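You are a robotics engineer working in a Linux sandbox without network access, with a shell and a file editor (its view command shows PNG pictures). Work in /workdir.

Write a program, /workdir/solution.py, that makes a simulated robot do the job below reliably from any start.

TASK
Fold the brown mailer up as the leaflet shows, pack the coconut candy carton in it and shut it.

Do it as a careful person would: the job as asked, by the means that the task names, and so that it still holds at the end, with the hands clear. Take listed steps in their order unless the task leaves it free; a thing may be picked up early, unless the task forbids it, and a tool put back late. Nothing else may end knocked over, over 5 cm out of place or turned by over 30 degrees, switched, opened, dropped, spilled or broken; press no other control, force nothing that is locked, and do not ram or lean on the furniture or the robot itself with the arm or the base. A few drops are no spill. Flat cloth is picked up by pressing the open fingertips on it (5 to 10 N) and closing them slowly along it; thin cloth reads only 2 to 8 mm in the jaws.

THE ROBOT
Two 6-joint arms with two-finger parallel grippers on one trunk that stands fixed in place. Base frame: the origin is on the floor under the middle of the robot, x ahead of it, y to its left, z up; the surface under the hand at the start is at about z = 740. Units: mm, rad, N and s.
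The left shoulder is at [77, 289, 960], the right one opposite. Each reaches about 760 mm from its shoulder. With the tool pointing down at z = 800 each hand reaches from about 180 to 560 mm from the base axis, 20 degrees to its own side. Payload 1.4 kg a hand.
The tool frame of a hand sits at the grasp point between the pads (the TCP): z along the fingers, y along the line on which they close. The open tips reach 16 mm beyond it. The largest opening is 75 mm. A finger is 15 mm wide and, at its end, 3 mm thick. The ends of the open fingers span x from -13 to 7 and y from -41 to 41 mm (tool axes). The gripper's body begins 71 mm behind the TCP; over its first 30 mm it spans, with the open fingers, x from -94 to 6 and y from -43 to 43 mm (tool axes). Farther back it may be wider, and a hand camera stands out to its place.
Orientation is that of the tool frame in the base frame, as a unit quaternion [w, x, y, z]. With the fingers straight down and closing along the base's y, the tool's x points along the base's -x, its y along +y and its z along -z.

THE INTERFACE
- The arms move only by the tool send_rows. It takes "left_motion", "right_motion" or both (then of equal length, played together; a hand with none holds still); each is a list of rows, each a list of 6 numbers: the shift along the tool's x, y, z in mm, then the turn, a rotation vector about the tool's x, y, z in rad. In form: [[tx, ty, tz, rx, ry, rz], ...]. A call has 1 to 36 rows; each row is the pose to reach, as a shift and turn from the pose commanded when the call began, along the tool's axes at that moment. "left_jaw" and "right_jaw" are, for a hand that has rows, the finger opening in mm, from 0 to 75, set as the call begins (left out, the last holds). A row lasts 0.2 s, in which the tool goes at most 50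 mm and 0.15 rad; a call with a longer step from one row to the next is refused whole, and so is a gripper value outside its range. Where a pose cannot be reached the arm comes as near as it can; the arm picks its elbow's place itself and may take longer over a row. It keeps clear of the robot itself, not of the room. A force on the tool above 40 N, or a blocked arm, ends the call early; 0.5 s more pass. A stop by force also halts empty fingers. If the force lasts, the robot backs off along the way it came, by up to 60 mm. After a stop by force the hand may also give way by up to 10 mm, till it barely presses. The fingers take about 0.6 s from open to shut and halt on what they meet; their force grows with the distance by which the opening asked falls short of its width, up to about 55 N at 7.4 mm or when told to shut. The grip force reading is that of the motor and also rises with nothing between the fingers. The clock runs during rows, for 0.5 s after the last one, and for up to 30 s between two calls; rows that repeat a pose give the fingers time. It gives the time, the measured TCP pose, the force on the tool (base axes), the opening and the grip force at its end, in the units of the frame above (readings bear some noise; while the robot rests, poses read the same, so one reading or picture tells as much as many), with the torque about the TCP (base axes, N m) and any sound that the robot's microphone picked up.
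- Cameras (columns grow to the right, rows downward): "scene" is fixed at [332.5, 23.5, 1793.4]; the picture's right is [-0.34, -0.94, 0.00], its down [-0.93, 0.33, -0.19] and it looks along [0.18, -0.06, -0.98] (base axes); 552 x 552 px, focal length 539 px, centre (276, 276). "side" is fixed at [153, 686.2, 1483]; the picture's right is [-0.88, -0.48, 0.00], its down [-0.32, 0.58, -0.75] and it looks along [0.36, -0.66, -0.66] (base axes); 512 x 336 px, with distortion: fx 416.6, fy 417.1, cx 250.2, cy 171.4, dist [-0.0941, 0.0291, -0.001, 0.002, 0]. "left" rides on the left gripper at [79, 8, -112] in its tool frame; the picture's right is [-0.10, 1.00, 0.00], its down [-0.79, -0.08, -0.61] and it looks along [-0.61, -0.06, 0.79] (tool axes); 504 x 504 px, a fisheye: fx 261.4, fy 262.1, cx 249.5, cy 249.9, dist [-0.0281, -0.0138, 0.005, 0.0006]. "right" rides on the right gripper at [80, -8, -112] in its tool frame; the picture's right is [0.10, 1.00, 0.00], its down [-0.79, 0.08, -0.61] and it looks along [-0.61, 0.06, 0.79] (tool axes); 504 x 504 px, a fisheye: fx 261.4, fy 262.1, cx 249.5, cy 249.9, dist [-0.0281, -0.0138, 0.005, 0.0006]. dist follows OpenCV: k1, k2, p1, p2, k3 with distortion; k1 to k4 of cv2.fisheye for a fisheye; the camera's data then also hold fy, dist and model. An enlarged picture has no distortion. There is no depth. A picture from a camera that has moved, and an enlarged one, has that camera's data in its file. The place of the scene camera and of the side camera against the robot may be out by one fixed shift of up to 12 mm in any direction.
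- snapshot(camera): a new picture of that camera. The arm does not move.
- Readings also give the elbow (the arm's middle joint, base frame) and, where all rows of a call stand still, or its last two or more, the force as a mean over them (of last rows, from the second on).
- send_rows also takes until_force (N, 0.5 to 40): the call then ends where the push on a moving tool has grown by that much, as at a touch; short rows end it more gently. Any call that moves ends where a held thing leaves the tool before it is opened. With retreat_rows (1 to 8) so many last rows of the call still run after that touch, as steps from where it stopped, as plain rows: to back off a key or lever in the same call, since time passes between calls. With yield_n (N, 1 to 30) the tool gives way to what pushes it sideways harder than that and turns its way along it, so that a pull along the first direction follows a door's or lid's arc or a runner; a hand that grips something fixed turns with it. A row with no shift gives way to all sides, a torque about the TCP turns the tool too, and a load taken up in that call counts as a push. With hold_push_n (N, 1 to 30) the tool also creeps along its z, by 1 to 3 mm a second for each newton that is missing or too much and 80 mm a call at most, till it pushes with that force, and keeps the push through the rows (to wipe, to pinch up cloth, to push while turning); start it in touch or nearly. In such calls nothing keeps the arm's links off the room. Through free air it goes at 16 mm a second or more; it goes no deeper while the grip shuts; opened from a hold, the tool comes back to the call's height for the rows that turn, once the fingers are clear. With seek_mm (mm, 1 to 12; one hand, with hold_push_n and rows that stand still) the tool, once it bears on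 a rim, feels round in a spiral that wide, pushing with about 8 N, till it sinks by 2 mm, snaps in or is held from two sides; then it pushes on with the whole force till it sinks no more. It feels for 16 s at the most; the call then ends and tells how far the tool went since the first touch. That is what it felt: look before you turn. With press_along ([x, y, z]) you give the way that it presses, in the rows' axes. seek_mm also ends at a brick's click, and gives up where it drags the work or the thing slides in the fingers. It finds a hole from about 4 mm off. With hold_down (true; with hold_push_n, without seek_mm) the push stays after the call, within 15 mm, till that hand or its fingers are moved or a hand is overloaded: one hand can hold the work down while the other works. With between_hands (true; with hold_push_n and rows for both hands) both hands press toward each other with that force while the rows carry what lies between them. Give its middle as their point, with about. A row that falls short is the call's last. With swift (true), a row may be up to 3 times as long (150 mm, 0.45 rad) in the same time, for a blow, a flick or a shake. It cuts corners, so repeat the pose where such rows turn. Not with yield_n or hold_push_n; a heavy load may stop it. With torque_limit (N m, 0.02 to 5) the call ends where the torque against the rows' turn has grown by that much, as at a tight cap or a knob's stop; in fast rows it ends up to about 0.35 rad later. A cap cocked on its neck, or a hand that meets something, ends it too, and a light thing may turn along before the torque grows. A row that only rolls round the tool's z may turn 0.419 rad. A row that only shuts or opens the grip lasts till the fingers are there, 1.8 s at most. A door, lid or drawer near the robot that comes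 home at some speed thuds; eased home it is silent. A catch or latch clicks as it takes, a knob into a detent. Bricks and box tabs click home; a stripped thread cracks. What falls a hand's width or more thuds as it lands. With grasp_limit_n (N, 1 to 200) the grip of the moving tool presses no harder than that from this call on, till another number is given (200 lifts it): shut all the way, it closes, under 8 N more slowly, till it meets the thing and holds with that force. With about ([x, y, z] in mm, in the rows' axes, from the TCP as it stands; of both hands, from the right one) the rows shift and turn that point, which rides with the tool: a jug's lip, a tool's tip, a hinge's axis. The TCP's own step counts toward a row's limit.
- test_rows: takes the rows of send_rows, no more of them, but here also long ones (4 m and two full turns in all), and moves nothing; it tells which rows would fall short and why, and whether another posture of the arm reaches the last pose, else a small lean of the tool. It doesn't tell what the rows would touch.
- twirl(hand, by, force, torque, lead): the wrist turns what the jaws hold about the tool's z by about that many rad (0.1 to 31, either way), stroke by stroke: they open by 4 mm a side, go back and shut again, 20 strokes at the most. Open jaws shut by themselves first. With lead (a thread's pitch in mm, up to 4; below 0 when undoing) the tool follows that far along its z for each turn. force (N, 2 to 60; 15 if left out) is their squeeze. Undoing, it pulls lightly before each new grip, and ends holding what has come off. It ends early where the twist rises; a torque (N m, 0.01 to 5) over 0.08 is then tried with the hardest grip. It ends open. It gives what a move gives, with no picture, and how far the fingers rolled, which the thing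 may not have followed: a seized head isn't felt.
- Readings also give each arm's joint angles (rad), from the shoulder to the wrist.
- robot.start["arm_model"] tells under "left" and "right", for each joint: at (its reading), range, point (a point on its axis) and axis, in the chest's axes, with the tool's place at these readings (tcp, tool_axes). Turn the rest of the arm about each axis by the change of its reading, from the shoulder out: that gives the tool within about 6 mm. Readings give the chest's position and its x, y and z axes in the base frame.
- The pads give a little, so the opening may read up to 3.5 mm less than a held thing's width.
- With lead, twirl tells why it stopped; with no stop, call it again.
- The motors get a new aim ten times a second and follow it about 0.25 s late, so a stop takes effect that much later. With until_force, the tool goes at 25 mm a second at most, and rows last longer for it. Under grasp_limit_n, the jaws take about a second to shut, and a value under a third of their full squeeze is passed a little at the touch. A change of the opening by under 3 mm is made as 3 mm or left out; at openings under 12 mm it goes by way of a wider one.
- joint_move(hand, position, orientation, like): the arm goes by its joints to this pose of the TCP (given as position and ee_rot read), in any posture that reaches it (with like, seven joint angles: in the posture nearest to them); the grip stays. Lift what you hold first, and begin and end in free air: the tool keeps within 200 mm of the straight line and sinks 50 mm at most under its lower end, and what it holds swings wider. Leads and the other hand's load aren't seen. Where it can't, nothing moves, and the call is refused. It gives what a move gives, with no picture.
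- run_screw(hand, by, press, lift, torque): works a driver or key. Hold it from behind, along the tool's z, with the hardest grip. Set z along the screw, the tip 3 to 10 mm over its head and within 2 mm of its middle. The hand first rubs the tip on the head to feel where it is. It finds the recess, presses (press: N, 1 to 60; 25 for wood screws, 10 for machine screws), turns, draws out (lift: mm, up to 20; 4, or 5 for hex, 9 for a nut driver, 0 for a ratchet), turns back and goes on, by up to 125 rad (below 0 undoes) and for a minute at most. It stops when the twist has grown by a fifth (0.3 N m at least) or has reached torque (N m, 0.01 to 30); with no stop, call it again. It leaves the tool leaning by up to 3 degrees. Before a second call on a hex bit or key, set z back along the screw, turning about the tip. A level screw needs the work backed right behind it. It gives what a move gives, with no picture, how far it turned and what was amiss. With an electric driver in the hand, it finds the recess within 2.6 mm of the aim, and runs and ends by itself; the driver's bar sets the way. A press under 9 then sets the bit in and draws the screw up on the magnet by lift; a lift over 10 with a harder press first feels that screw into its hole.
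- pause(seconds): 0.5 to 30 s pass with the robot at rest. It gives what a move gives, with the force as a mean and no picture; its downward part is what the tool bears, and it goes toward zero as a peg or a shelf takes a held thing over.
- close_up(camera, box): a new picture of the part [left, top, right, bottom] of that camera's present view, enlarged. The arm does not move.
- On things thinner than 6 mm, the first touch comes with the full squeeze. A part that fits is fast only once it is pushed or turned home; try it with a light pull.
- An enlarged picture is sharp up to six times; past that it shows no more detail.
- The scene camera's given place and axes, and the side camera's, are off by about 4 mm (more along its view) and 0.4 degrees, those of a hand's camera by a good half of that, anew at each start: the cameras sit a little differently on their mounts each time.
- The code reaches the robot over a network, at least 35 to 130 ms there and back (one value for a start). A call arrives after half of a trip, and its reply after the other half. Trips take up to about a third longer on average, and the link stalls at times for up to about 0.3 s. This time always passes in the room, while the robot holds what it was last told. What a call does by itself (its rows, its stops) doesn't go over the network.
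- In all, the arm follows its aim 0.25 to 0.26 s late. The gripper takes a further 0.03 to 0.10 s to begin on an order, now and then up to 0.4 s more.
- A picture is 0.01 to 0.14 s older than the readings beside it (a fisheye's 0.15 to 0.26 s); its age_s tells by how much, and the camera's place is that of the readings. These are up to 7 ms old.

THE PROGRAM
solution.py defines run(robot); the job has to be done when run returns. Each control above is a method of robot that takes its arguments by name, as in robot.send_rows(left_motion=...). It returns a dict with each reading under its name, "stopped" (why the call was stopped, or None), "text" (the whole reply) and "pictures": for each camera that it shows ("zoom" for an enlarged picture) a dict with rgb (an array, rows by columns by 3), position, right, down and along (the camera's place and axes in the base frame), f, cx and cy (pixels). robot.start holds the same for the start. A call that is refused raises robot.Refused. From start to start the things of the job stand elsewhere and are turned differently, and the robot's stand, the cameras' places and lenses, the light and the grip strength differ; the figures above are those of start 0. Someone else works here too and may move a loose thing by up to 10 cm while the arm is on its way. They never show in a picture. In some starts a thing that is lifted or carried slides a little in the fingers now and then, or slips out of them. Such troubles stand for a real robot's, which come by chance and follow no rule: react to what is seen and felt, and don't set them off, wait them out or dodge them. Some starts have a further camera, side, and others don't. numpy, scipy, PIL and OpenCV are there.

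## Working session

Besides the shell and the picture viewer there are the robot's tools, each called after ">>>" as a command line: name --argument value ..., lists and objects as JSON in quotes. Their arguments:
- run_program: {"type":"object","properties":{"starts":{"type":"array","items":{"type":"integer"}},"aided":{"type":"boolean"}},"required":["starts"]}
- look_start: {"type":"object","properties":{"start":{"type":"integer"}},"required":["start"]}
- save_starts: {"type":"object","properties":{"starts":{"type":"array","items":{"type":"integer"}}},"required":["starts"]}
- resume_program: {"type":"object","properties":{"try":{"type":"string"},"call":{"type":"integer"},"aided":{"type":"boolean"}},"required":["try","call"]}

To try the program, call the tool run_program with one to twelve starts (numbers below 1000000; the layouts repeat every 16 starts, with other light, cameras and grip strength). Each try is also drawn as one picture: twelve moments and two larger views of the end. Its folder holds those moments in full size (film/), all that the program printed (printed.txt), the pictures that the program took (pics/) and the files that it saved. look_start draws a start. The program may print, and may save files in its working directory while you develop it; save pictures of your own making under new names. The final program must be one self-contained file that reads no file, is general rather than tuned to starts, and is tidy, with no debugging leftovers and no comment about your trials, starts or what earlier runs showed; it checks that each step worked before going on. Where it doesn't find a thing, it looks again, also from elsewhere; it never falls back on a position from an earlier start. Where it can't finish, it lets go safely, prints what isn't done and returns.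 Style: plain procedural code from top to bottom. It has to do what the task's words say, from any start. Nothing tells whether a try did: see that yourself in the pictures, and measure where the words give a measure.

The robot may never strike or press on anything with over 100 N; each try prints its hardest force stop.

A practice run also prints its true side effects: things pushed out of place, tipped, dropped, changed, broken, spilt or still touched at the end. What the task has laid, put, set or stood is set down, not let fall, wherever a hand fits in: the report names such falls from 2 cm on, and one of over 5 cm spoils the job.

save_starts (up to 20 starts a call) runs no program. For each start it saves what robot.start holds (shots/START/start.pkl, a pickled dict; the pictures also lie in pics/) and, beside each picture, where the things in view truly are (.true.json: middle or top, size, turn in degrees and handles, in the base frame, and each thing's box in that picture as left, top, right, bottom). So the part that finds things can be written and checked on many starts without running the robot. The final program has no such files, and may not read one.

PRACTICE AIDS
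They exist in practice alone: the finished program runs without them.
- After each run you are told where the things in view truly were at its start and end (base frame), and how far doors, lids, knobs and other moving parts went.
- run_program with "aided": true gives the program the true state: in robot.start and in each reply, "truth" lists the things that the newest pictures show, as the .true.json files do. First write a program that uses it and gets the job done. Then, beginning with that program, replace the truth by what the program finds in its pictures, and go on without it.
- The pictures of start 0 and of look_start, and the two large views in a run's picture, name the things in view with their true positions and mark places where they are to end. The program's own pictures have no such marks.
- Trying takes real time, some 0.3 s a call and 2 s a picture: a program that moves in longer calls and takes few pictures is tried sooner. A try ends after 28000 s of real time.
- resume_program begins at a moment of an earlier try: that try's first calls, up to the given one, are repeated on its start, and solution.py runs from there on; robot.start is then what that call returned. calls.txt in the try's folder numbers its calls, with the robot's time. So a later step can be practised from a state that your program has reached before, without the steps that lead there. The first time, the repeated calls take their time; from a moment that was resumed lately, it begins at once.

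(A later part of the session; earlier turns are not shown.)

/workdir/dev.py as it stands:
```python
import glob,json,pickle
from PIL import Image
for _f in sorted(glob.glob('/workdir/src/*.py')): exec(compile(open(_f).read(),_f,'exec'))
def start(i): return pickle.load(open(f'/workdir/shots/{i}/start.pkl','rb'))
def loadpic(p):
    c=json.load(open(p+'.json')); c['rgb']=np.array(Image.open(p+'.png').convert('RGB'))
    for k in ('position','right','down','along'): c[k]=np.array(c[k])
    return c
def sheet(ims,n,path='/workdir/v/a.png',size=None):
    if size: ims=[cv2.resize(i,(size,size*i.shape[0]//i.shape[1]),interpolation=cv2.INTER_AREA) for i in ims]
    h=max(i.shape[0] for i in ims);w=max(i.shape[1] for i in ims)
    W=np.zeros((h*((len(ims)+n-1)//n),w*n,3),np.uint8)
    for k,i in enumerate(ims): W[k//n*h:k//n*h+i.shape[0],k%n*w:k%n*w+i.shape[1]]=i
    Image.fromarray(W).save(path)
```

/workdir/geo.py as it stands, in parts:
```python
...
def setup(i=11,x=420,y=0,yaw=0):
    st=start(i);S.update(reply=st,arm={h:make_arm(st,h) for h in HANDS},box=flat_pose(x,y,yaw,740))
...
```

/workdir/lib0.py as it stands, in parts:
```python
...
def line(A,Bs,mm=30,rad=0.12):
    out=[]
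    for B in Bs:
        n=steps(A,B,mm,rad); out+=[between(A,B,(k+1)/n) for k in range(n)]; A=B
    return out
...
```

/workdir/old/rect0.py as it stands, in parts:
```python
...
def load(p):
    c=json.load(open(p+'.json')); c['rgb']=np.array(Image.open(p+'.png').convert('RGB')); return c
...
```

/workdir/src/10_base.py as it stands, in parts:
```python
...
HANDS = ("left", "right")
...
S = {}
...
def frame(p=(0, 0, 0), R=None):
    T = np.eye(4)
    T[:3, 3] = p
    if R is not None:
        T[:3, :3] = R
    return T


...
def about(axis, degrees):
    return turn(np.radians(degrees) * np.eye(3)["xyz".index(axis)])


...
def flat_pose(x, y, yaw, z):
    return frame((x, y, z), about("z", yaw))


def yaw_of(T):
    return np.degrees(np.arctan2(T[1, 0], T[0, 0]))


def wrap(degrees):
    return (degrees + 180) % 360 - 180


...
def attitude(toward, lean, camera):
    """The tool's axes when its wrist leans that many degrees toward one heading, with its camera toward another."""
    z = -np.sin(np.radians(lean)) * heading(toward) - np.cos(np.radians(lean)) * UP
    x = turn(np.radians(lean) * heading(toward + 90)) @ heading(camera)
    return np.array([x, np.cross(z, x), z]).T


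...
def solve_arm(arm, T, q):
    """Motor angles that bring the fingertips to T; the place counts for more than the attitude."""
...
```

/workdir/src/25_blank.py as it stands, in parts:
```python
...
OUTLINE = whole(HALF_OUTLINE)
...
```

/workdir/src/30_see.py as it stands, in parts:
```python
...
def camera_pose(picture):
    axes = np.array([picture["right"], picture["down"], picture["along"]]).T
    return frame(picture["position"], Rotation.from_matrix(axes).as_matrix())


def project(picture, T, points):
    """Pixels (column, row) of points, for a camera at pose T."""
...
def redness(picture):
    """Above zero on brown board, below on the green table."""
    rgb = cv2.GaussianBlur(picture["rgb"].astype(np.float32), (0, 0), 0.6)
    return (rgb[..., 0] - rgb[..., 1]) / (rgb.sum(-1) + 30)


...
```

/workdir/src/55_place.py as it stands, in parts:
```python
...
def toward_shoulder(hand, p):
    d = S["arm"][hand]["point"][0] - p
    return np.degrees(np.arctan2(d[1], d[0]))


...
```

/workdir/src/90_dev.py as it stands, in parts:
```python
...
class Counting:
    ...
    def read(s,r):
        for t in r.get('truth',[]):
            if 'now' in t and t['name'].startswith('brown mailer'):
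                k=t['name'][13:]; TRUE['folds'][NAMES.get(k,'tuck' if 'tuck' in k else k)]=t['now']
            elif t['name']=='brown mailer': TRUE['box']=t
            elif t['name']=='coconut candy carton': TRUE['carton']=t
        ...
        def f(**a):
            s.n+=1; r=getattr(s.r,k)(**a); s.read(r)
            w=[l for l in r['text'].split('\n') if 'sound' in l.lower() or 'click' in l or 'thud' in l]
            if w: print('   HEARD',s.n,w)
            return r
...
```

```bash
cd /workdir && cat geo.py; cat top2.py; ls runs | tail -8; ls runs/048_start11; python - <<'E'
import json
t=json.load(open('/workdir/shots/0/pics/000_scene.true.json')) if __import__('os').path.exists('/workdir/shots/0/pics/000_scene.true.json') else None
import glob
print(glob.glob('/workdir/shots/0/**',recursive=True))
print(json.dumps(t)[:2500])
E
```

```text
from dev import *
from scipy.spatial import cKDTree
def _box(lo,hi,st=6):
    g=[np.linspace(a,b,max(2,int((b-a)/st)+2)) for a,b in zip(lo,hi)]
    P=np.stack(np.meshgrid(*g,indexing='ij'),-1).reshape(-1,3)
    return P[((P==lo)|(P==hi)).any(1)]
def _cyl(a,b,r,st=8):
    a,b=np.array(a,float),np.array(b,float);d=b-a;L=np.linalg.norm(d);d/=L;u=np.cross(d,[.3,.5,.8]);u/=np.linalg.norm(u);v=np.cross(d,u)
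    return np.array([a+d*s+r*(u*np.cos(t)+v*np.sin(t)) for s in np.linspace(0,L,int(L/st)+2) for t in np.linspace(0,2*np.pi,int(6.3*r/st)+1)[:-1]])
_H={}
def hand_points(hand,gap):
    k=(hand,round(gap))
    if k in _H: return _H[k]
    F=[]
    for h in list(range(0,30,3))+list(range(30,76,5)):
        lo=np.interp(h,[0,20,40,50,66,75],[-6,-24,-42,-52,-94,-94]); th=np.interp(h,[0,25,65,75],[3,7,21,21])
        for x in np.linspace(lo,6,int((6-lo)/5)+2):
            for s in (-1,1): F+=[(x,s*gap/2,-h),(x,s*min(gap/2+th,max(43,gap/2+min(th,8))),-h)]
    parts={'finger':np.array(F),'body':np.r_[_box((-94,-43,-117),(6,43,-75)),_cyl((-44,0,-117),(-44,0,-205),36)],
      'cam':np.r_[_box((68,8*SIDE[hand]-12,-142),(94,8*SIDE[hand]+12,-116)),_cyl((-10,0,-170),(79,8*SIDE[hand],-132),7)]}
    _H[k]=parts; return parts
def arm_points(hand,q,gap):
    A=S['arm'][hand];T=tip_pose(A,q);_,p,a=chain(A,q)
    out={k:carry(T,v) for k,v in hand_points(hand,gap).items()}
    out['wrist']=np.r_[_cyl(p[4]-a[4]*35,p[4]+a[4]*45,32),_cyl(p[3]-a[3]*38,p[3]+a[3]*38,34),_cyl(p[3],p[4],28)]
    out['fore']=_cyl(p[2],p[3],34,14)
    return out
def poly_dist(P,poly):
    a=poly;b=np.roll(poly,-1,0);d=b-a
    t=np.clip(((P[:,None]-a)*d).sum(-1)/((d*d).sum(-1)+1e-9),0,1);D=np.linalg.norm(P[:,None]-a-t[...,None]*d,axis=-1).min(1)
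    y=P[:,1:2];x=P[:,0:1];c=((a[:,1]>y)!=(b[:,1]>y))&(x<a[:,0]+(y-a[:,1])*d[:,0]/(d[:,1]+1e-12))
    return np.where(c.sum(1)%2,0,D)
def to_panels(parts,box,folds,skip=()):
    out=[]
    for n,T in panel_poses(box,folds).items():
        if n in skip: continue
        for k,P in parts.items():
            L=carry(inverse(T),P);dz=abs(L[:,2]-1.5);m=dz<40
            if m.any(): out.append((round(float((np.hypot(poly_dist(L[m,:2],PANELS[n][3]),dz[m])-1.5).min())),k,n))
    return sorted(out)
def between(A,B):
    return sorted((round(float(cKDTree(P).query(Q)[0].min())),k,l) for k,P in A.items() for l,Q in B.items())
def setup(i=11,x=420,y=0,yaw=0):
    st=start(i);S.update(reply=st,arm={h:make_arm(st,h) for h in HANDS},box=flat_pose(x,y,yaw,740))
def ik(h,T,q=None):
    best=None
    for q0 in ([q] if q is not None else [np.radians([-SIDE[h]*35,30,100,50,90,j]) for j in (0,-80,80)]):
        r=solve_arm(S['arm'][h],T,q0);r=solve_arm(S['arm'][h],T,r[0])
        if best is None or r[1]+r[2]<best[1]+best[2]-.05: best=r
    return best
def draw(scenes,views=((0,90),(0,0),(90,0)),size=330,scale=.55):
    ims=[]
    for arms,folds in scenes:
      for az,el in views:
        R=about('x',-(90-el))@about('z',az); im=np.full((size,size,3),255,np.uint8)
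        px=lambda P:(np.array([size/2,size*(.5 if el>45 else .85)])+(carry(inverse(S['box']),P)@R.T)[:,:2]*(scale,-scale)).astype(np.int32)
        for parts,col in zip(arms,((40,40,220),(20,150,20))):
            for P in parts.values():
                for u,v in px(P):
                    if 0<=u<size and 0<=v<size: im[v,u]=col
        for n,T in panel_poses(S['box'],folds).items():
            o=PANELS[n][3];cv2.polylines(im,[px(carry(T,np.c_[o,np.full(len(o),1.5)]))],True,(170,90,20),1)
        ims.append(im)
    return ims
from dev import *
ims=[]
for i in range(16):
    st=start(i); c=st['pictures']['scene']
    xs=np.arange(900,50,-2.6); ys=np.arange(600,-500,-2.6)
    X,Y=np.meshgrid(xs,ys,indexing='ij'); P=np.stack([X,Y,0*X+740],-1)
    uv=project(c,camera_pose(c),P).astype(np.float32)
    im=cv2.remap(c['rgb'],uv[...,0],uv[...,1],cv2.INTER_LINEAR)
    px=lambda x,y:(int((600-y)/2.6),int((900-x)/2.6))
    for x in range(200,900,200): cv2.line(im,px(x,600),px(x,-500),(255,255,255),1) if x==400 else cv2.line(im,px(x,20),px(x,-20),(255,255,255),1)
    cv2.line(im,px(900,0),px(50,0),(255,255,255),1)
    cv2.circle(im,px(400,80),int(254/2.6),(255,0,0),1)
    cv2.putText(im,str(i),(4,20),0,.7,(255,255,0),2); ims.append(im)
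sheet(ims,4)
041_start11
042_start11
043_start11
044_start11
045_start11
046_start11
047_start11
048_start11
calls.txt
film
film.png
pics
printed.txt
side.pkl
solution.py
['/workdir/shots/0/', '/workdir/shots/0/start.pkl', '/workdir/shots/0/pics', '/workdir/shots/0/pics/000_scene.png', '/workdir/shots/0/pics/000_left.json', '/workdir/shots/0/pics/000_left.png', '/workdir/shots/0/pics/000_side.true.json', '/workdir/shots/0/pics/000_scene.json', '/workdir/shots/0/pics/000_scene.true.json', '/workdir/shots/0/pics/000_right.true.json', '/workdir/shots/0/pics/000_right.png', '/workdir/shots/0/pics/000_left.true.json', '/workdir/shots/0/pics/000_side.json', '/workdir/shots/0/pics/000_right.json', '/workdir/shots/0/pics/000_side.png']
{"time_s": 0.0, "things": [{"name": "brown mailer", "centre": [446.0, 54.0, 741.0], "size": [186.0, 118.0, 3.0], "yaw": -34.0, "tilt": 0, "foot_top_z": [740.0, 743.0], "box": [216, 273, 282, 379]}, {"name": "coconut candy carton", "centre": [342.0, -154.0, 756.0], "size": [110.0, 52.0, 32.0], "yaw": 0.0, "tilt": 0, "foot_top_z": [740.0, 772.0], "box": [344, 338, 374, 370]}, {"name": "brown mailer inside", "top": [448.0, 58.0, 743.0], "size": [142.0, 91.0], "yaw": -34.0}, {"name": "brown mailer left wall top", "centre": [317.0, 141.0, 741.0], "moves": "turns", "axis": [0.56, 0.83, 0.0], "pivot": [320.0, 139.0, 741.0], "now": 0.0, "shut_open": [90.0, 0.0], "box": [229, 404, 249, 412]}, {"name": "brown mailer left outer wall", "centre": [344.0, 123.0, 741.0], "moves": "turns", "axis": [0.56, 0.83, 0.0], "pivot": [368.0, 106.0, 741.0], "now": -0.0, "shut_open": [90.0, 0.0], "box": [232, 373, 258, 410]}, {"name": "brown mailer left inner wall", "centre": [291.0, 158.0, 741.0], "handles": [[274.0, 170.0, 741.0]], "moves": "turns", "axis": [0.56, 0.83, 0.0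], "pivot": [315.0, 143.0, 741.0], "now": 0.0, "shut_open": [90.0, 0.0], "box": [206, 408, 248, 441]}, {"name": "brown mailer left front ear", "centre": [301.0, 47.0, 741.0], "handles": [[286.0, 62.0, 741.0]], "moves": "turns", "axis": [0.56, 0.83, 0.0], "pivot": [322.0, 31.0, 741.0], "now": -0.0, "shut_open": [90.0, 0.0], "box": [254, 378, 286, 411]}, {"name": "brown mailer left back ear", "centre": [398.0, 191.0, 741.0], "handles": [[378.0, 199.0, 741.0]], "moves": "turns", "axis": [0.56, 0.83, 0.0], "pivot": [421.0, 178.0, 741.0], "now": 0.0, "shut_open": [90.0, 0.0]}, {"name": "brown mailer front wall", "centre": [397.0, -18.0, 741.0], "moves": "turns", "axis": [-0.83, 0.56, 0.0], "pivot": [413.0, 5.0, 741.0], "now": 0.0, "shut_open": [90.0, 0.0], "box": [259, 289, 309, 385]}, {"name": "brown mailer back wall", "centre": [495.0, 128.0, 741.0], "moves": "turns", "axis": [0.83, -0.56, 0.0], "pivot": [479.0, 103.0, 741.0], "now": -0.0, "shut_open": [90.0, 0.0], "box": [174, 268, 224, 348]}, {"name": "brown mailer left lid wing", "centre": [458.0, 258.0, 741.0], "handles": [[449.0, 279.0, 741.0]], "moves": "turns", "axis": [0.56, 0.83, 0.0], "pivot": [474.0, 244.0, 741.0], "now": 0.0, "shut_open": [90.0, 0.0], "box": [120, 338, 163, 370]}, {"name": "brown mailer right front ear", "centre": [494.0, -82.0, 741.0], "handles": [[513.0, -91.0, 741.0]], "moves": "turns", "axis": [-0.56, -0.83, 0.0], "pivot": [471.0, -
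```

View /workdir/start0/pics/000_scene.png

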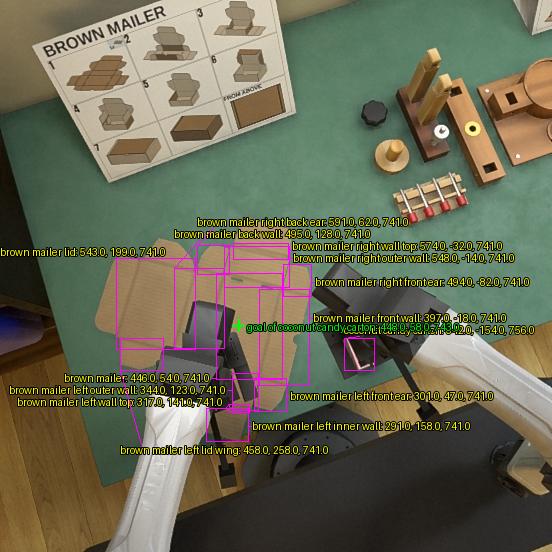

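```bash
cd /workdir && cat > c1.py <<'E'
from dev import *
ims=[]
for i in list(range(32))+[47,63,79,95]:
    st=start(i); c=st['pictures']['scene']; t=[t for t in json.load(open(f'shots/{i}/pics/000_scene.true.json'))['things'] if 'carton' in t['name']]
    if not t: continue
    u,v=project(c,camera_pose(c),np.array(t[0]['centre'])); r=100*c['f']/np.linalg.norm(c['position']-np.array(t[0]['centre']))
    M=np.array([[80/r,0,80-80/r*u],[0,80/r,80-80/r*v]]); im=cv2.warpAffine(c['rgb'],M,(160,160),flags=cv2.INTER_CUBIC); cv2.putText(im,str(i),(2,14),0,.5,(255,255,0),1); ims.append(im)
sheet(ims,8)
E
python c1.py; ls runs/046_start11/pics | head -30; python - <<'E'
import json
print(json.load(open('/workdir/runs/046_start11/pics/'+sorted(f for f in __import__('os').listdir('/workdir/runs/046_start11/pics') if f.endswith('zoom.json'))[0])))
E
```

```text
309_zoom.json
309_zoom.png
312_scene.json
312_scene.png
324_scene.json
324_scene.png
333_scene.json
333_scene.png
343_scene.json
343_scene.png
360_scene.json
360_scene.png
369_scene.json
369_scene.png
379_scene.json
379_scene.png
382_scene.json
382_scene.png
{'position': [368.1, -198.6, 1738.2], 'right': [0.5237, -0.8519, 0.0], 'down': [-0.8252, -0.5072, -0.2484], 'along': [0.2116, 0.1301, -0.9687], 'f': 1364.5, 'cx': 458.5, 'cy': 162.7, 'age_s': 0.045}
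```

View /workdir/v/a.png

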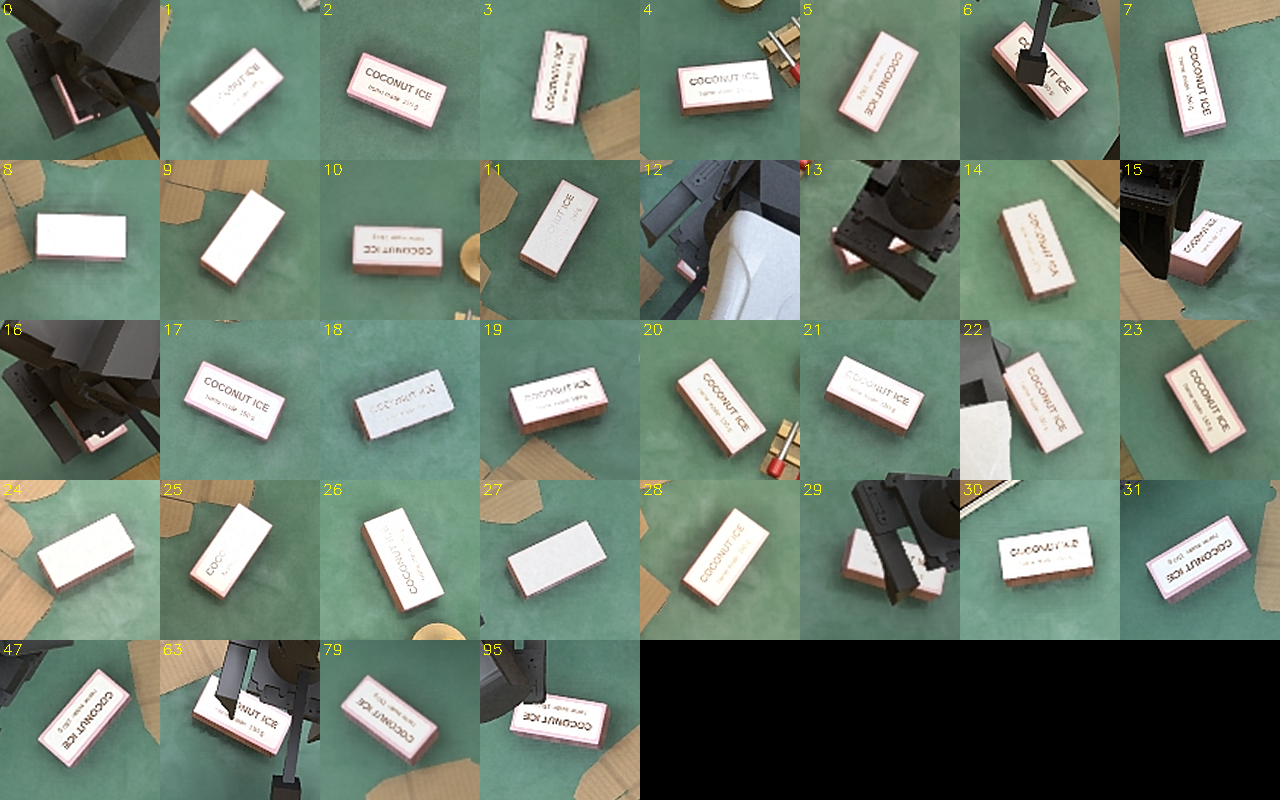

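```bash
cd /workdir && cat > top3.py <<'E'
from dev import *
ims=[]
for i in range(16,32):
    st=start(i); c=st['pictures']['scene']
    xs=np.arange(900,100,-3.6); ys=np.arange(600,-750,-3.6)
    X,Y=np.meshgrid(xs,ys,indexing='ij'); P=np.stack([X,Y,0*X+740],-1)
    uv=project(c,camera_pose(c),P).astype(np.float32)
    im=cv2.remap(c['rgb'],uv[...,0],uv[...,1],cv2.INTER_LINEAR)
    px=lambda x,y:(int((600-y)/3.6),int((900-x)/3.6))
    cv2.line(im,px(400,600),px(400,-750),(255,255,255),1)
    for y in (0,-400): cv2.line(im,px(900,y),px(50,y),(255,255,255),1)
    cv2.putText(im,str(i),(4,20),0,.7,(255,255,0),2); ims.append(im)
sheet(ims,4)
E
python top3.py
cat > c2.py <<'E'
from geo import *
setup(11)
L={10:(654,-92,102),11:(644,-161,1),14:(710,30,-115),1:(576,-78,2),4:(567,-205,-117),2:(507,-212,-21),6:(356,-225,-119),0:(342,-154,0),13:(400,-361,-125),15:(363,-82,-100)}
for k,c in L.items():
  for h in HANDS:
    out=[]
    for off in (0,20):
      for phi in (0,12,-12,24,-24):
        for end in (0,180):
          for lean in (0,15,30,40,50,60):
            T=flat_pose(*c,740)@flat_pose(0,0,end,0)@frame((off,0,15),attitude(phi,lean,phi))
            tw=toward_shoulder(h,T[:3,3]); q,m,t=solve_arm(S['arm'][h],T,np.radians([wrap(tw+180),40,95,35,90,0]))
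            if m<1 and t<2 and q[2]>np.radians(28): out.append((off,phi,end,lean,round(np.degrees(q[2])))); break
    print(k,h,out[:4])
E
python c2.py
```

```text
10 left [(0, 24, 0, 60, 37), (20, 12, 0, 60, 29), (20, 24, 0, 60, 48)]
10 right []
11 left []
11 right [(0, 0, 180, 30, 47), (0, 12, 180, 30, 49), (0, -12, 180, 30, 42), (0, 24, 180, 30, 48)]
14 left []
14 right [(20, -24, 0, 60, 41)]
1 left [(0, 0, 180, 50, 51), (0, 12, 180, 60, 47), (0, -12, 180, 40, 40), (0, -24, 180, 40, 48)]
1 right [(0, 0, 180, 30, 68), (0, 12, 180, 30, 70), (0, -12, 180, 30, 63), (0, 24, 180, 30, 71)]
4 left []
4 right [(0, 0, 0, 15, 54), (0, 12, 0, 15, 51), (0, 12, 180, 0, 56), (0, -12, 0, 15, 56)]
2 left [(0, 0, 180, 50, 30), (0, 12, 180, 60, 36), (0, -12, 180, 50, 44), (0, -24, 180, 50, 49)]
2 right [(0, 0, 180, 0, 59), (0, 12, 180, 0, 57), (0, -12, 180, 0, 62), (0, 24, 180, 0, 56)]
6 left [(0, 0, 180, 50, 40), (0, 12, 180, 40, 46), (0, 24, 180, 30, 30), (20, 0, 180, 50, 44)]
6 right [(0, 0, 0, 0, 117), (0, 12, 0, 0, 119), (0, 12, 180, 0, 131), (0, -12, 0, 0, 115)]
0 left [(0, 0, 180, 15, 38), (0, 12, 180, 15, 32), (0, -12, 180, 15, 42), (0, 24, 180, 30, 31)]
0 right [(0, 0, 180, 0, 111), (0, 12, 180, 0, 110), (0, -12, 180, 0, 112), (0, 24, 180, 0, 110)]
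13 left []
13 right [(0, 0, 0, 0, 108), (0, 0, 180, 0, 119), (0, 12, 0, 0, 111), (0, 12, 180, 0, 116)]
15 left [(0, 0, 180, 0, 42), (0, 12, 180, 0, 36), (0, -12, 0, 0, 72), (0, -12, 180, 0, 48)]
15 right [(0, 0, 0, 0, 96), (0, 12, 0, 0, 98), (0, -12, 0, 0, 94), (0, 24, 0, 0, 100)]
```

View /workdir/v/a.png

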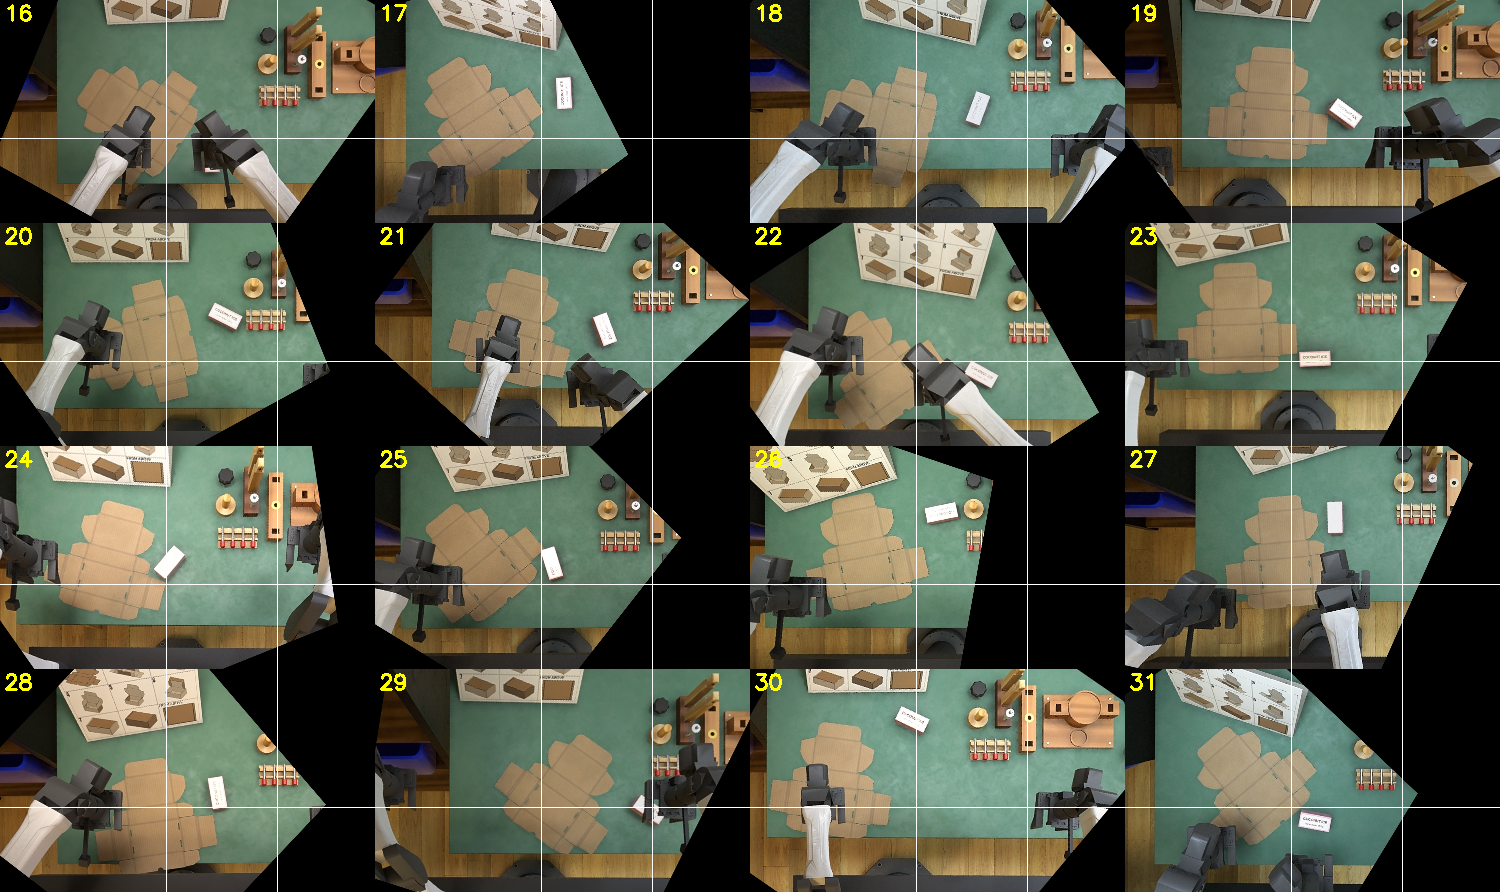

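```bash
cd /workdir
cat > src/35_find.py <<'E'


# ---------------------------------------------------------------- finding the blank, the table's edge and the carton

CARTON = np.array([110.0, 52.0, 32.0])


def from_above(picture, image, middle, half, mm, z):
    """What the picture shows of a level plane, as a square map whose rows follow x; NaN where it shows nothing."""
    steps = np.arange(-half, half + 0.1, mm)
    grid = np.stack(np.broadcast_arrays(middle[0] + steps[:, None], middle[1] + steps, z), -1)
    pixels = project(picture, picture["pose"], grid).astype(np.float32)
    return cv2.remap(image, pixels[..., 0], pixels[..., 1], cv2.INTER_LINEAR, borderValue=np.nan)


def stencil(polygon, yaw, mm):
    """A polygon, turned, as a map with the origin in its middle."""
    half = int(np.linalg.norm(polygon, axis=1).max() / mm) + 6
    corners = (polygon @ about("z", yaw)[:2, :2].T / mm + half) * 4 + 1.5
    fine = cv2.fillPoly(np.zeros((8 * half + 4,) * 2, np.float32), [np.round(corners[:, ::-1]).astype(np.int32)], 1)
    return cv2.resize(fine, None, fx=0.25, fy=0.25, interpolation=cv2.INTER_AREA)


def spread(image, weights):
    return cv2.filter2D(image, -1, weights / weights.sum(), borderType=cv2.BORDER_CONSTANT)


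def best_place(scores, yaws, middle, half, mm):
    k, i, j = np.unravel_index(np.argmax(scores), np.shape(scores))
    return flat_pose(middle[0] - half + i * mm, middle[1] - half + j * mm, yaws[k], S["table"]), scores[k][i, j]


def find_blank(picture):
    """The flat blank's rough pose: board inside its outline, table all round it."""
    middle, half, mm, yaws = (470, 80), 550, 5, np.arange(-180, 180, 4)
    lit = picture["rgb"].max(-1) > 50
    board = np.nan_to_num(from_above(picture, np.clip(15 * redness(picture), -1, 1) * lit, middle, half, mm, S["table"]))
    scores = []
    for yaw in yaws:
        inside = stencil(OUTLINE - (0, 70), yaw, mm)
        scores.append(spread(board, inside) - spread(board, cv2.dilate(inside, np.ones((7, 7))) - inside))
    T, score = best_place(scores, yaws, middle, half, mm)
    return T @ frame((0, -70, 0)) if score > 1.0 else None


def find_table_edge(picture):
    """The x at which the green table begins."""
    green = from_above(picture, redness(picture), (400, 0), 400, 4, S["table"]) < -0.04
    width = cv2.morphologyEx(green.astype(np.uint8), cv2.MORPH_OPEN, np.ones((5, 5))).sum(1)
    return 4.0 * np.argmax(width >= 15)


def match_carton(picture, middle, half, mm, yaws, z):
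    """The best place for a rectangle like the carton's top that is brighter than what lies beyond each of its sides."""
    bright = from_above(picture, np.log(picture["rgb"].min(-1).astype(np.float32) + 20), middle, half, mm, z)
    seen, bright = np.isfinite(bright).astype(np.float32), np.nan_to_num(bright)
    (a, b), width, scores = CARTON[:2] / 2, 3 + mm, []

    def strip(x0, x1, y0, y1):
        return stencil(np.array([(x0, y0), (x1, y0), (x1, y1), (x0, y1)]), yaw, mm)

    for yaw in yaws:
        steps = [spread(bright, strip(*inner)) - spread(bright, strip(*outer)) for s in (-1, 1) for inner, outer in (
            ((s * (a - width), s * a, -b, b), (s * a, s * (a + width), -b, b)),
            ((-a, a, s * (b - width), s * b), (-a, a, s * b, s * (b + width))))]
        face, rim = strip(-a, a, -b, b), strip(-a - width, a + width, -b - width, b + width)
        dull = np.maximum(0, np.log(170) - spread(bright, face))
        scores.append(np.min(steps, 0) + np.mean(steps, 0) - 2 * dull - 9 * (1 - spread(seen, rim)))
    return best_place(scores, yaws, middle, half, mm)


def find_carton(picture, middle, half, lift=0):
    z = S["table"] + CARTON[2] + lift
    T, score = match_carton(picture, middle, half + 70, 3, np.arange(0, 180, 6), z)
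    T, score = match_carton(picture, T[:2, 3], 80, 1, yaw_of(T) + np.arange(-6, 7), z)
    S["score"] = score
    return T if score > 0.5 else None
E
cat > c3.py <<'E'
from dev import *
import time
S['table']=740
for i in list(range(32))+[47,63,79,95]:
    st=start(i); c=st['pictures']['scene']; c['pose']=camera_pose(c); tr={t['name']:t for t in json.load(open(f'shots/{i}/pics/000_scene.true.json'))['things']}
    t=time.time(); B=find_blank(c); e=find_table_edge(c); t1=time.time(); C=find_carton(c,(480,-50),420); t2=time.time()
    b=tr['brown mailer']; k=tr.get('coconut candy carton')
    print(i,b['foot_top_z'][0],None if B is None else ((B[:2,3]-b['centre'][:2]).round(),round(wrap(yaw_of(B)-b['yaw']))),e,'|',None if C is None or not k else ((C[:2,3]-k['centre'][:2]).round(),round(wrap(2*(yaw_of(C)-k['yaw']))/2)),round(float(S['score']),2),'%.1f %.1f'%(t1-t,t2-t1))
E
python c3.py
```

```text
0 740.0 (array([ 7., -3.]), 2) 252.0 | (array([597.,  52.]), 0) 1.29 0.5 2.1
1 740.0 (array([-10., -17.]), 1) 284.0 | (array([-18.,  -8.]), 0) 1.09 0.5 2.0
2 740.0 (array([ -2., -16.]), 2) 292.0 | (array([ -4., -13.]), 1) 1.17 0.4 2.0
3 740.0 (array([-1.,  0.]), -2) 292.0 | (array([ 0., -2.]), 0) 1.17 0.4 2.0
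4 740.0 (array([-11.,  -1.]), -1) 240.0 | (array([-10.,   3.]), 0) 1.43 0.5 2.1
5 740.0 (array([-1., -1.]), 1) 296.0 | (array([-5.,  1.]), 0) 1.08 0.5 2.0
6 740.0 (array([13.,  3.]), -1) 208.0 | (array([583., 156.]), -61) 1.56 0.5 2.0
7 740.0 (array([-8., -1.]), 0) 288.0 | (array([-7., -3.]), 0) 1.09 0.5 2.0
8 740.0 (array([5., 4.]), 0) 248.0 | (array([2., 3.]), 0) 1.17 0.5 2.0
9 740.0 (array([1., 6.]), -1) 252.0 | (array([3., 0.]), 0) 1.33 0.5 2.0
10 740.0 (array([-15., -10.]), 2) 236.0 | (array([-16.,   1.]), 0) 1.05 0.5 2.1
11 740.0 (array([17.,  9.]), 1) 364.0 | (array([11., 10.]), 1) 1.41 0.5 2.1
12 740.0 None 196.0 | (array([-121.,  588.]), 81) 1.48 0.5 2.1
13 740.0 (array([  3., -11.]), 1) 252.0 | (array([539., 239.]), -55) 0.77 0.5 2.0
14 740.0 (array([-10.,  -8.]), 2) 284.0 | (array([229.,  24.]), -65) 0.94 0.5 2.0
15 740.0 (array([-5.,  4.]), 1) 192.0 | (array([-7., 14.]), 0) 1.12 0.5 2.0
16 740.0 (array([-3., -3.]), 2) 240.0 | (array([597.,  49.]), 0) 1.3 0.5 2.0
17 740.0 (array([-5., -7.]), 1) 292.0 | (array([-5., -4.]), 1) 1.12 0.5 2.0
18 740.0 None 296.0 | (array([-3., -7.]), 1) 1.21 0.5 2.0
19 740.0 (array([4., 5.]), -2) 304.0 | (array([3., 4.]), 0) 1.2 0.5 2.0
20 740.0 (array([-11.,  -6.]), -1) 236.0 | (array([-10.,  -4.]), 0) 1.26 0.5 2.0
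21 740.0 (array([14., -1.]), 1) 308.0 | (array([9., 4.]), -1) 1.25 0.5 2.0
22 740.0 None 196.0 | (array([-2.,  0.]), 0) 0.99 0.5 2.0
23 740.0 (array([ 2., -6.]), 0) 300.0 | (array([ 3., -5.]), 0) 1.19 0.5 2.0
24 740.0 (array([15., -6.]), 0) 256.0 | (array([426., 367.]), -51) 1.46 0.5 2.0
25 740.0 (array([-4., 16.]), -1) 248.0 | (array([-3., 16.]), 0) 1.28 0.5 2.0
26 740.0 (array([ 4., -0.]), -2) 248.0 | (array([236., 451.]), -11) 1.28 0.5 1.9
27 740.0 (array([-3., -1.]), 1) 344.0 | (array([-5.,  2.]), 1) 1.06 0.5 2.0
28 740.0 (array([8., 2.]), -2) 204.0 | (array([ 6., -1.]), 1) 1.21 0.5 2.0
29 740.0 (array([ -7., -16.]), 1) 240.0 | (array([539., 235.]), -55) 0.96 0.4 1.9
30 740.0 (array([ 5., -8.]), 2) 296.0 | (array([-1., -8.]), -1) 1.28 0.5 2.0
31 740.0 (array([-0., -1.]), 1) 196.0 | (array([-1.,  0.]), 0) 1.17 0.5 2.0
47 740.0 (array([ 5., -1.]), 1) 204.0 | (array([5., 6.]), 0) 1.08 0.5 2.0
63 740.0 (array([ 5., -1.]), 1) 200.0 | (array([5., 0.]), 0) 1.24 0.5 2.0
79 740.0 (array([  5., -11.]), 1) 204.0 | (array([  7., -10.]), 0) 0.97 0.5 2.0
95 740.0 (array([-0., -6.]), 1) 196.0 | (array([-313., -259.]), -47) 0.58 0.5 2.0
```

```bash
cd /workdir && python - <<'E'
s=open('src/35_find.py').read()
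s=s.replace("return T @ frame((0, -70, 0)) if score > 1.0 else None","S['bscore']=score\n    return T @ frame((0, -70, 0)) if score > 0.7 else None")
s=s.replace("""    (a, b), width, scores = CARTON[:2] / 2, 3 + mm, []
""","""    (a, b), width, scores = CARTON[:2] / 2, 4 * mm, []
""")
s=s.replace("""        face, rim = strip(-a, a, -b, b), strip(-a - width, a + width, -b - width, b + width)
        dull = np.maximum(0, np.log(170) - spread(bright, face))
        scores.append(np.min(steps, 0) + np.mean(steps, 0) - 2 * dull - 9 * (1 - spread(seen, rim)))
""","""        face, wide = strip(-a, a, -b, b), strip(-a - 8, a + 8, -b - 8, b + 8)
        dull = np.maximum(0, np.log(190) - spread(bright, face))
        scores.append(np.min(steps, 0) + np.mean(steps, 0) - 3 * dull - 9 * (1 - spread(seen, wide)) - 9 * (x > 780))
""")
s=s.replace("""    def strip(x0""","""    x = middle[0] + np.arange(-half, half + 0.1, mm)[:, None]

    def strip(x0""").replace("scores = CARTON[:2] / 2, 4 * mm, []\n\n    x =","scores = CARTON[:2] / 2, 4 * mm, []\n    x =")
s=s.replace("""    T, score = match_carton(picture, T[:2, 3], 80, 1, yaw_of(T) + np.arange(-6, 7), z)
    S["score"] = score
    return T if score > 0.5 else None""","""    S["score"] = score
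    return match_carton(picture, T[:2, 3], 75, 1, yaw_of(T) + np.arange(-6, 7), z)[0] if score > 0.7 else None""")
open('src/35_find.py','w').write(s)
E
sed -i "s/round(float(S\['score'\]),2),.*/round(float(S['score']),2),round(float(S['bscore']),2))/; s/array//" c3.py; python c3.py | sed 's/array//g' | tr -s ' ' | paste - -
```

```text
0 740.0 (([ 7., -3.]), 2) 252.0 | (([-169., 455.]), -24) 0.82 1.36	1 740.0 (([-10., -17.]), 1) 284.0 | (([-18., -8.]), 0) 1.36 1.28
2 740.0 (([ -2., -16.]), 2) 292.0 | (([ -4., -13.]), 1) 1.43 1.35	3 740.0 (([-1., 0.]), -2) 292.0 | (([ 0., -2.]), 0) 1.35 1.49
4 740.0 (([-11., -1.]), -1) 240.0 | (([-10., 3.]), 0) 1.59 1.63	5 740.0 (([-1., -1.]), 1) 296.0 | (([-5., 1.]), 0) 1.23 1.52
6 740.0 (([13., 3.]), -1) 208.0 | (([ 185., -111.]), 42) 0.76 1.42	7 740.0 (([-8., -1.]), 0) 288.0 | (([-7., -3.]), 0) 1.4 1.55
8 740.0 (([5., 4.]), 0) 248.0 | (([2., 3.]), 0) 1.34 1.47	9 740.0 (([1., 6.]), -1) 252.0 | (([3., 0.]), 0) 1.52 1.69
10 740.0 (([-15., -10.]), 2) 236.0 | (([-16., 1.]), 0) 1.35 1.4	11 740.0 (([17., 9.]), 1) 364.0 | (([11., 10.]), 1) 1.56 1.29
12 740.0 (([-2., -3.]), -2) 196.0 | (([-45., 566.]), 57) 0.94 0.93	13 740.0 (([ 3., -11.]), 1) 252.0 | None -0.41 1.64
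14 740.0 (([-10., -8.]), 2) 284.0 | (([-15., -5.]), -1) 1.15 1.4	15 740.0 (([-5., 4.]), 1) 192.0 | (([-7., 14.]), 0) 1.45 1.61
16 740.0 (([-3., -3.]), 2) 240.0 | (([-153., 416.]), -30) 0.81 1.35	17 740.0 (([-5., -7.]), 1) 292.0 | (([-5., -4.]), 1) 1.32 1.52
18 740.0 (([ 3., -11.]), 2) 296.0 | (([-3., -7.]), 1) 1.3 0.88	19 740.0 (([4., 5.]), -2) 304.0 | (([3., 4.]), 0) 1.47 1.57
20 740.0 (([-11., -6.]), -1) 236.0 | (([-10., -4.]), 0) 1.37 1.35	21 740.0 (([14., -1.]), 1) 308.0 | (([9., 4.]), -1) 1.4 1.39
22 740.0 (([-2., -2.]), -1) 196.0 | (([-2., 0.]), 0) 1.19 0.92	23 740.0 (([ 2., -6.]), 0) 300.0 | (([ 3., -5.]), 0) 1.41 1.67
24 740.0 (([15., -6.]), 0) 256.0 | (([10., -3.]), 0) 0.98 1.62	25 740.0 (([-4., 16.]), -1) 248.0 | (([-3., 16.]), 0) 1.5 1.54
26 740.0 (([ 4., -0.]), -2) 248.0 | (([0., 0.]), 0) 1.3 1.4	27 740.0 (([-3., -1.]), 1) 344.0 | (([-5., 2.]), 1) 1.35 1.05
28 740.0 (([8., 2.]), -2) 204.0 | (([ 6., -1.]), 1) 1.26 1.27	29 740.0 (([ -7., -16.]), 1) 240.0 | None -0.28 1.57
30 740.0 (([ 5., -8.]), 2) 296.0 | (([-1., -8.]), -1) 1.28 1.21	31 740.0 (([-0., -1.]), 1) 196.0 | (([-1., 0.]), 0) 1.4 1.23
47 740.0 (([ 5., -1.]), 1) 204.0 | (([5., 6.]), 0) 1.41 1.43	63 740.0 (([ 5., -1.]), 1) 200.0 | (([5., 0.]), 0) 1.44 1.24
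79 740.0 (([ 5., -11.]), 1) 204.0 | (([ 7., -10.]), 0) 1.34 1.51	95 740.0 (([-0., -6.]), 1) 196.0 | (([-314., -258.]), -47) 1.25 1.52
```

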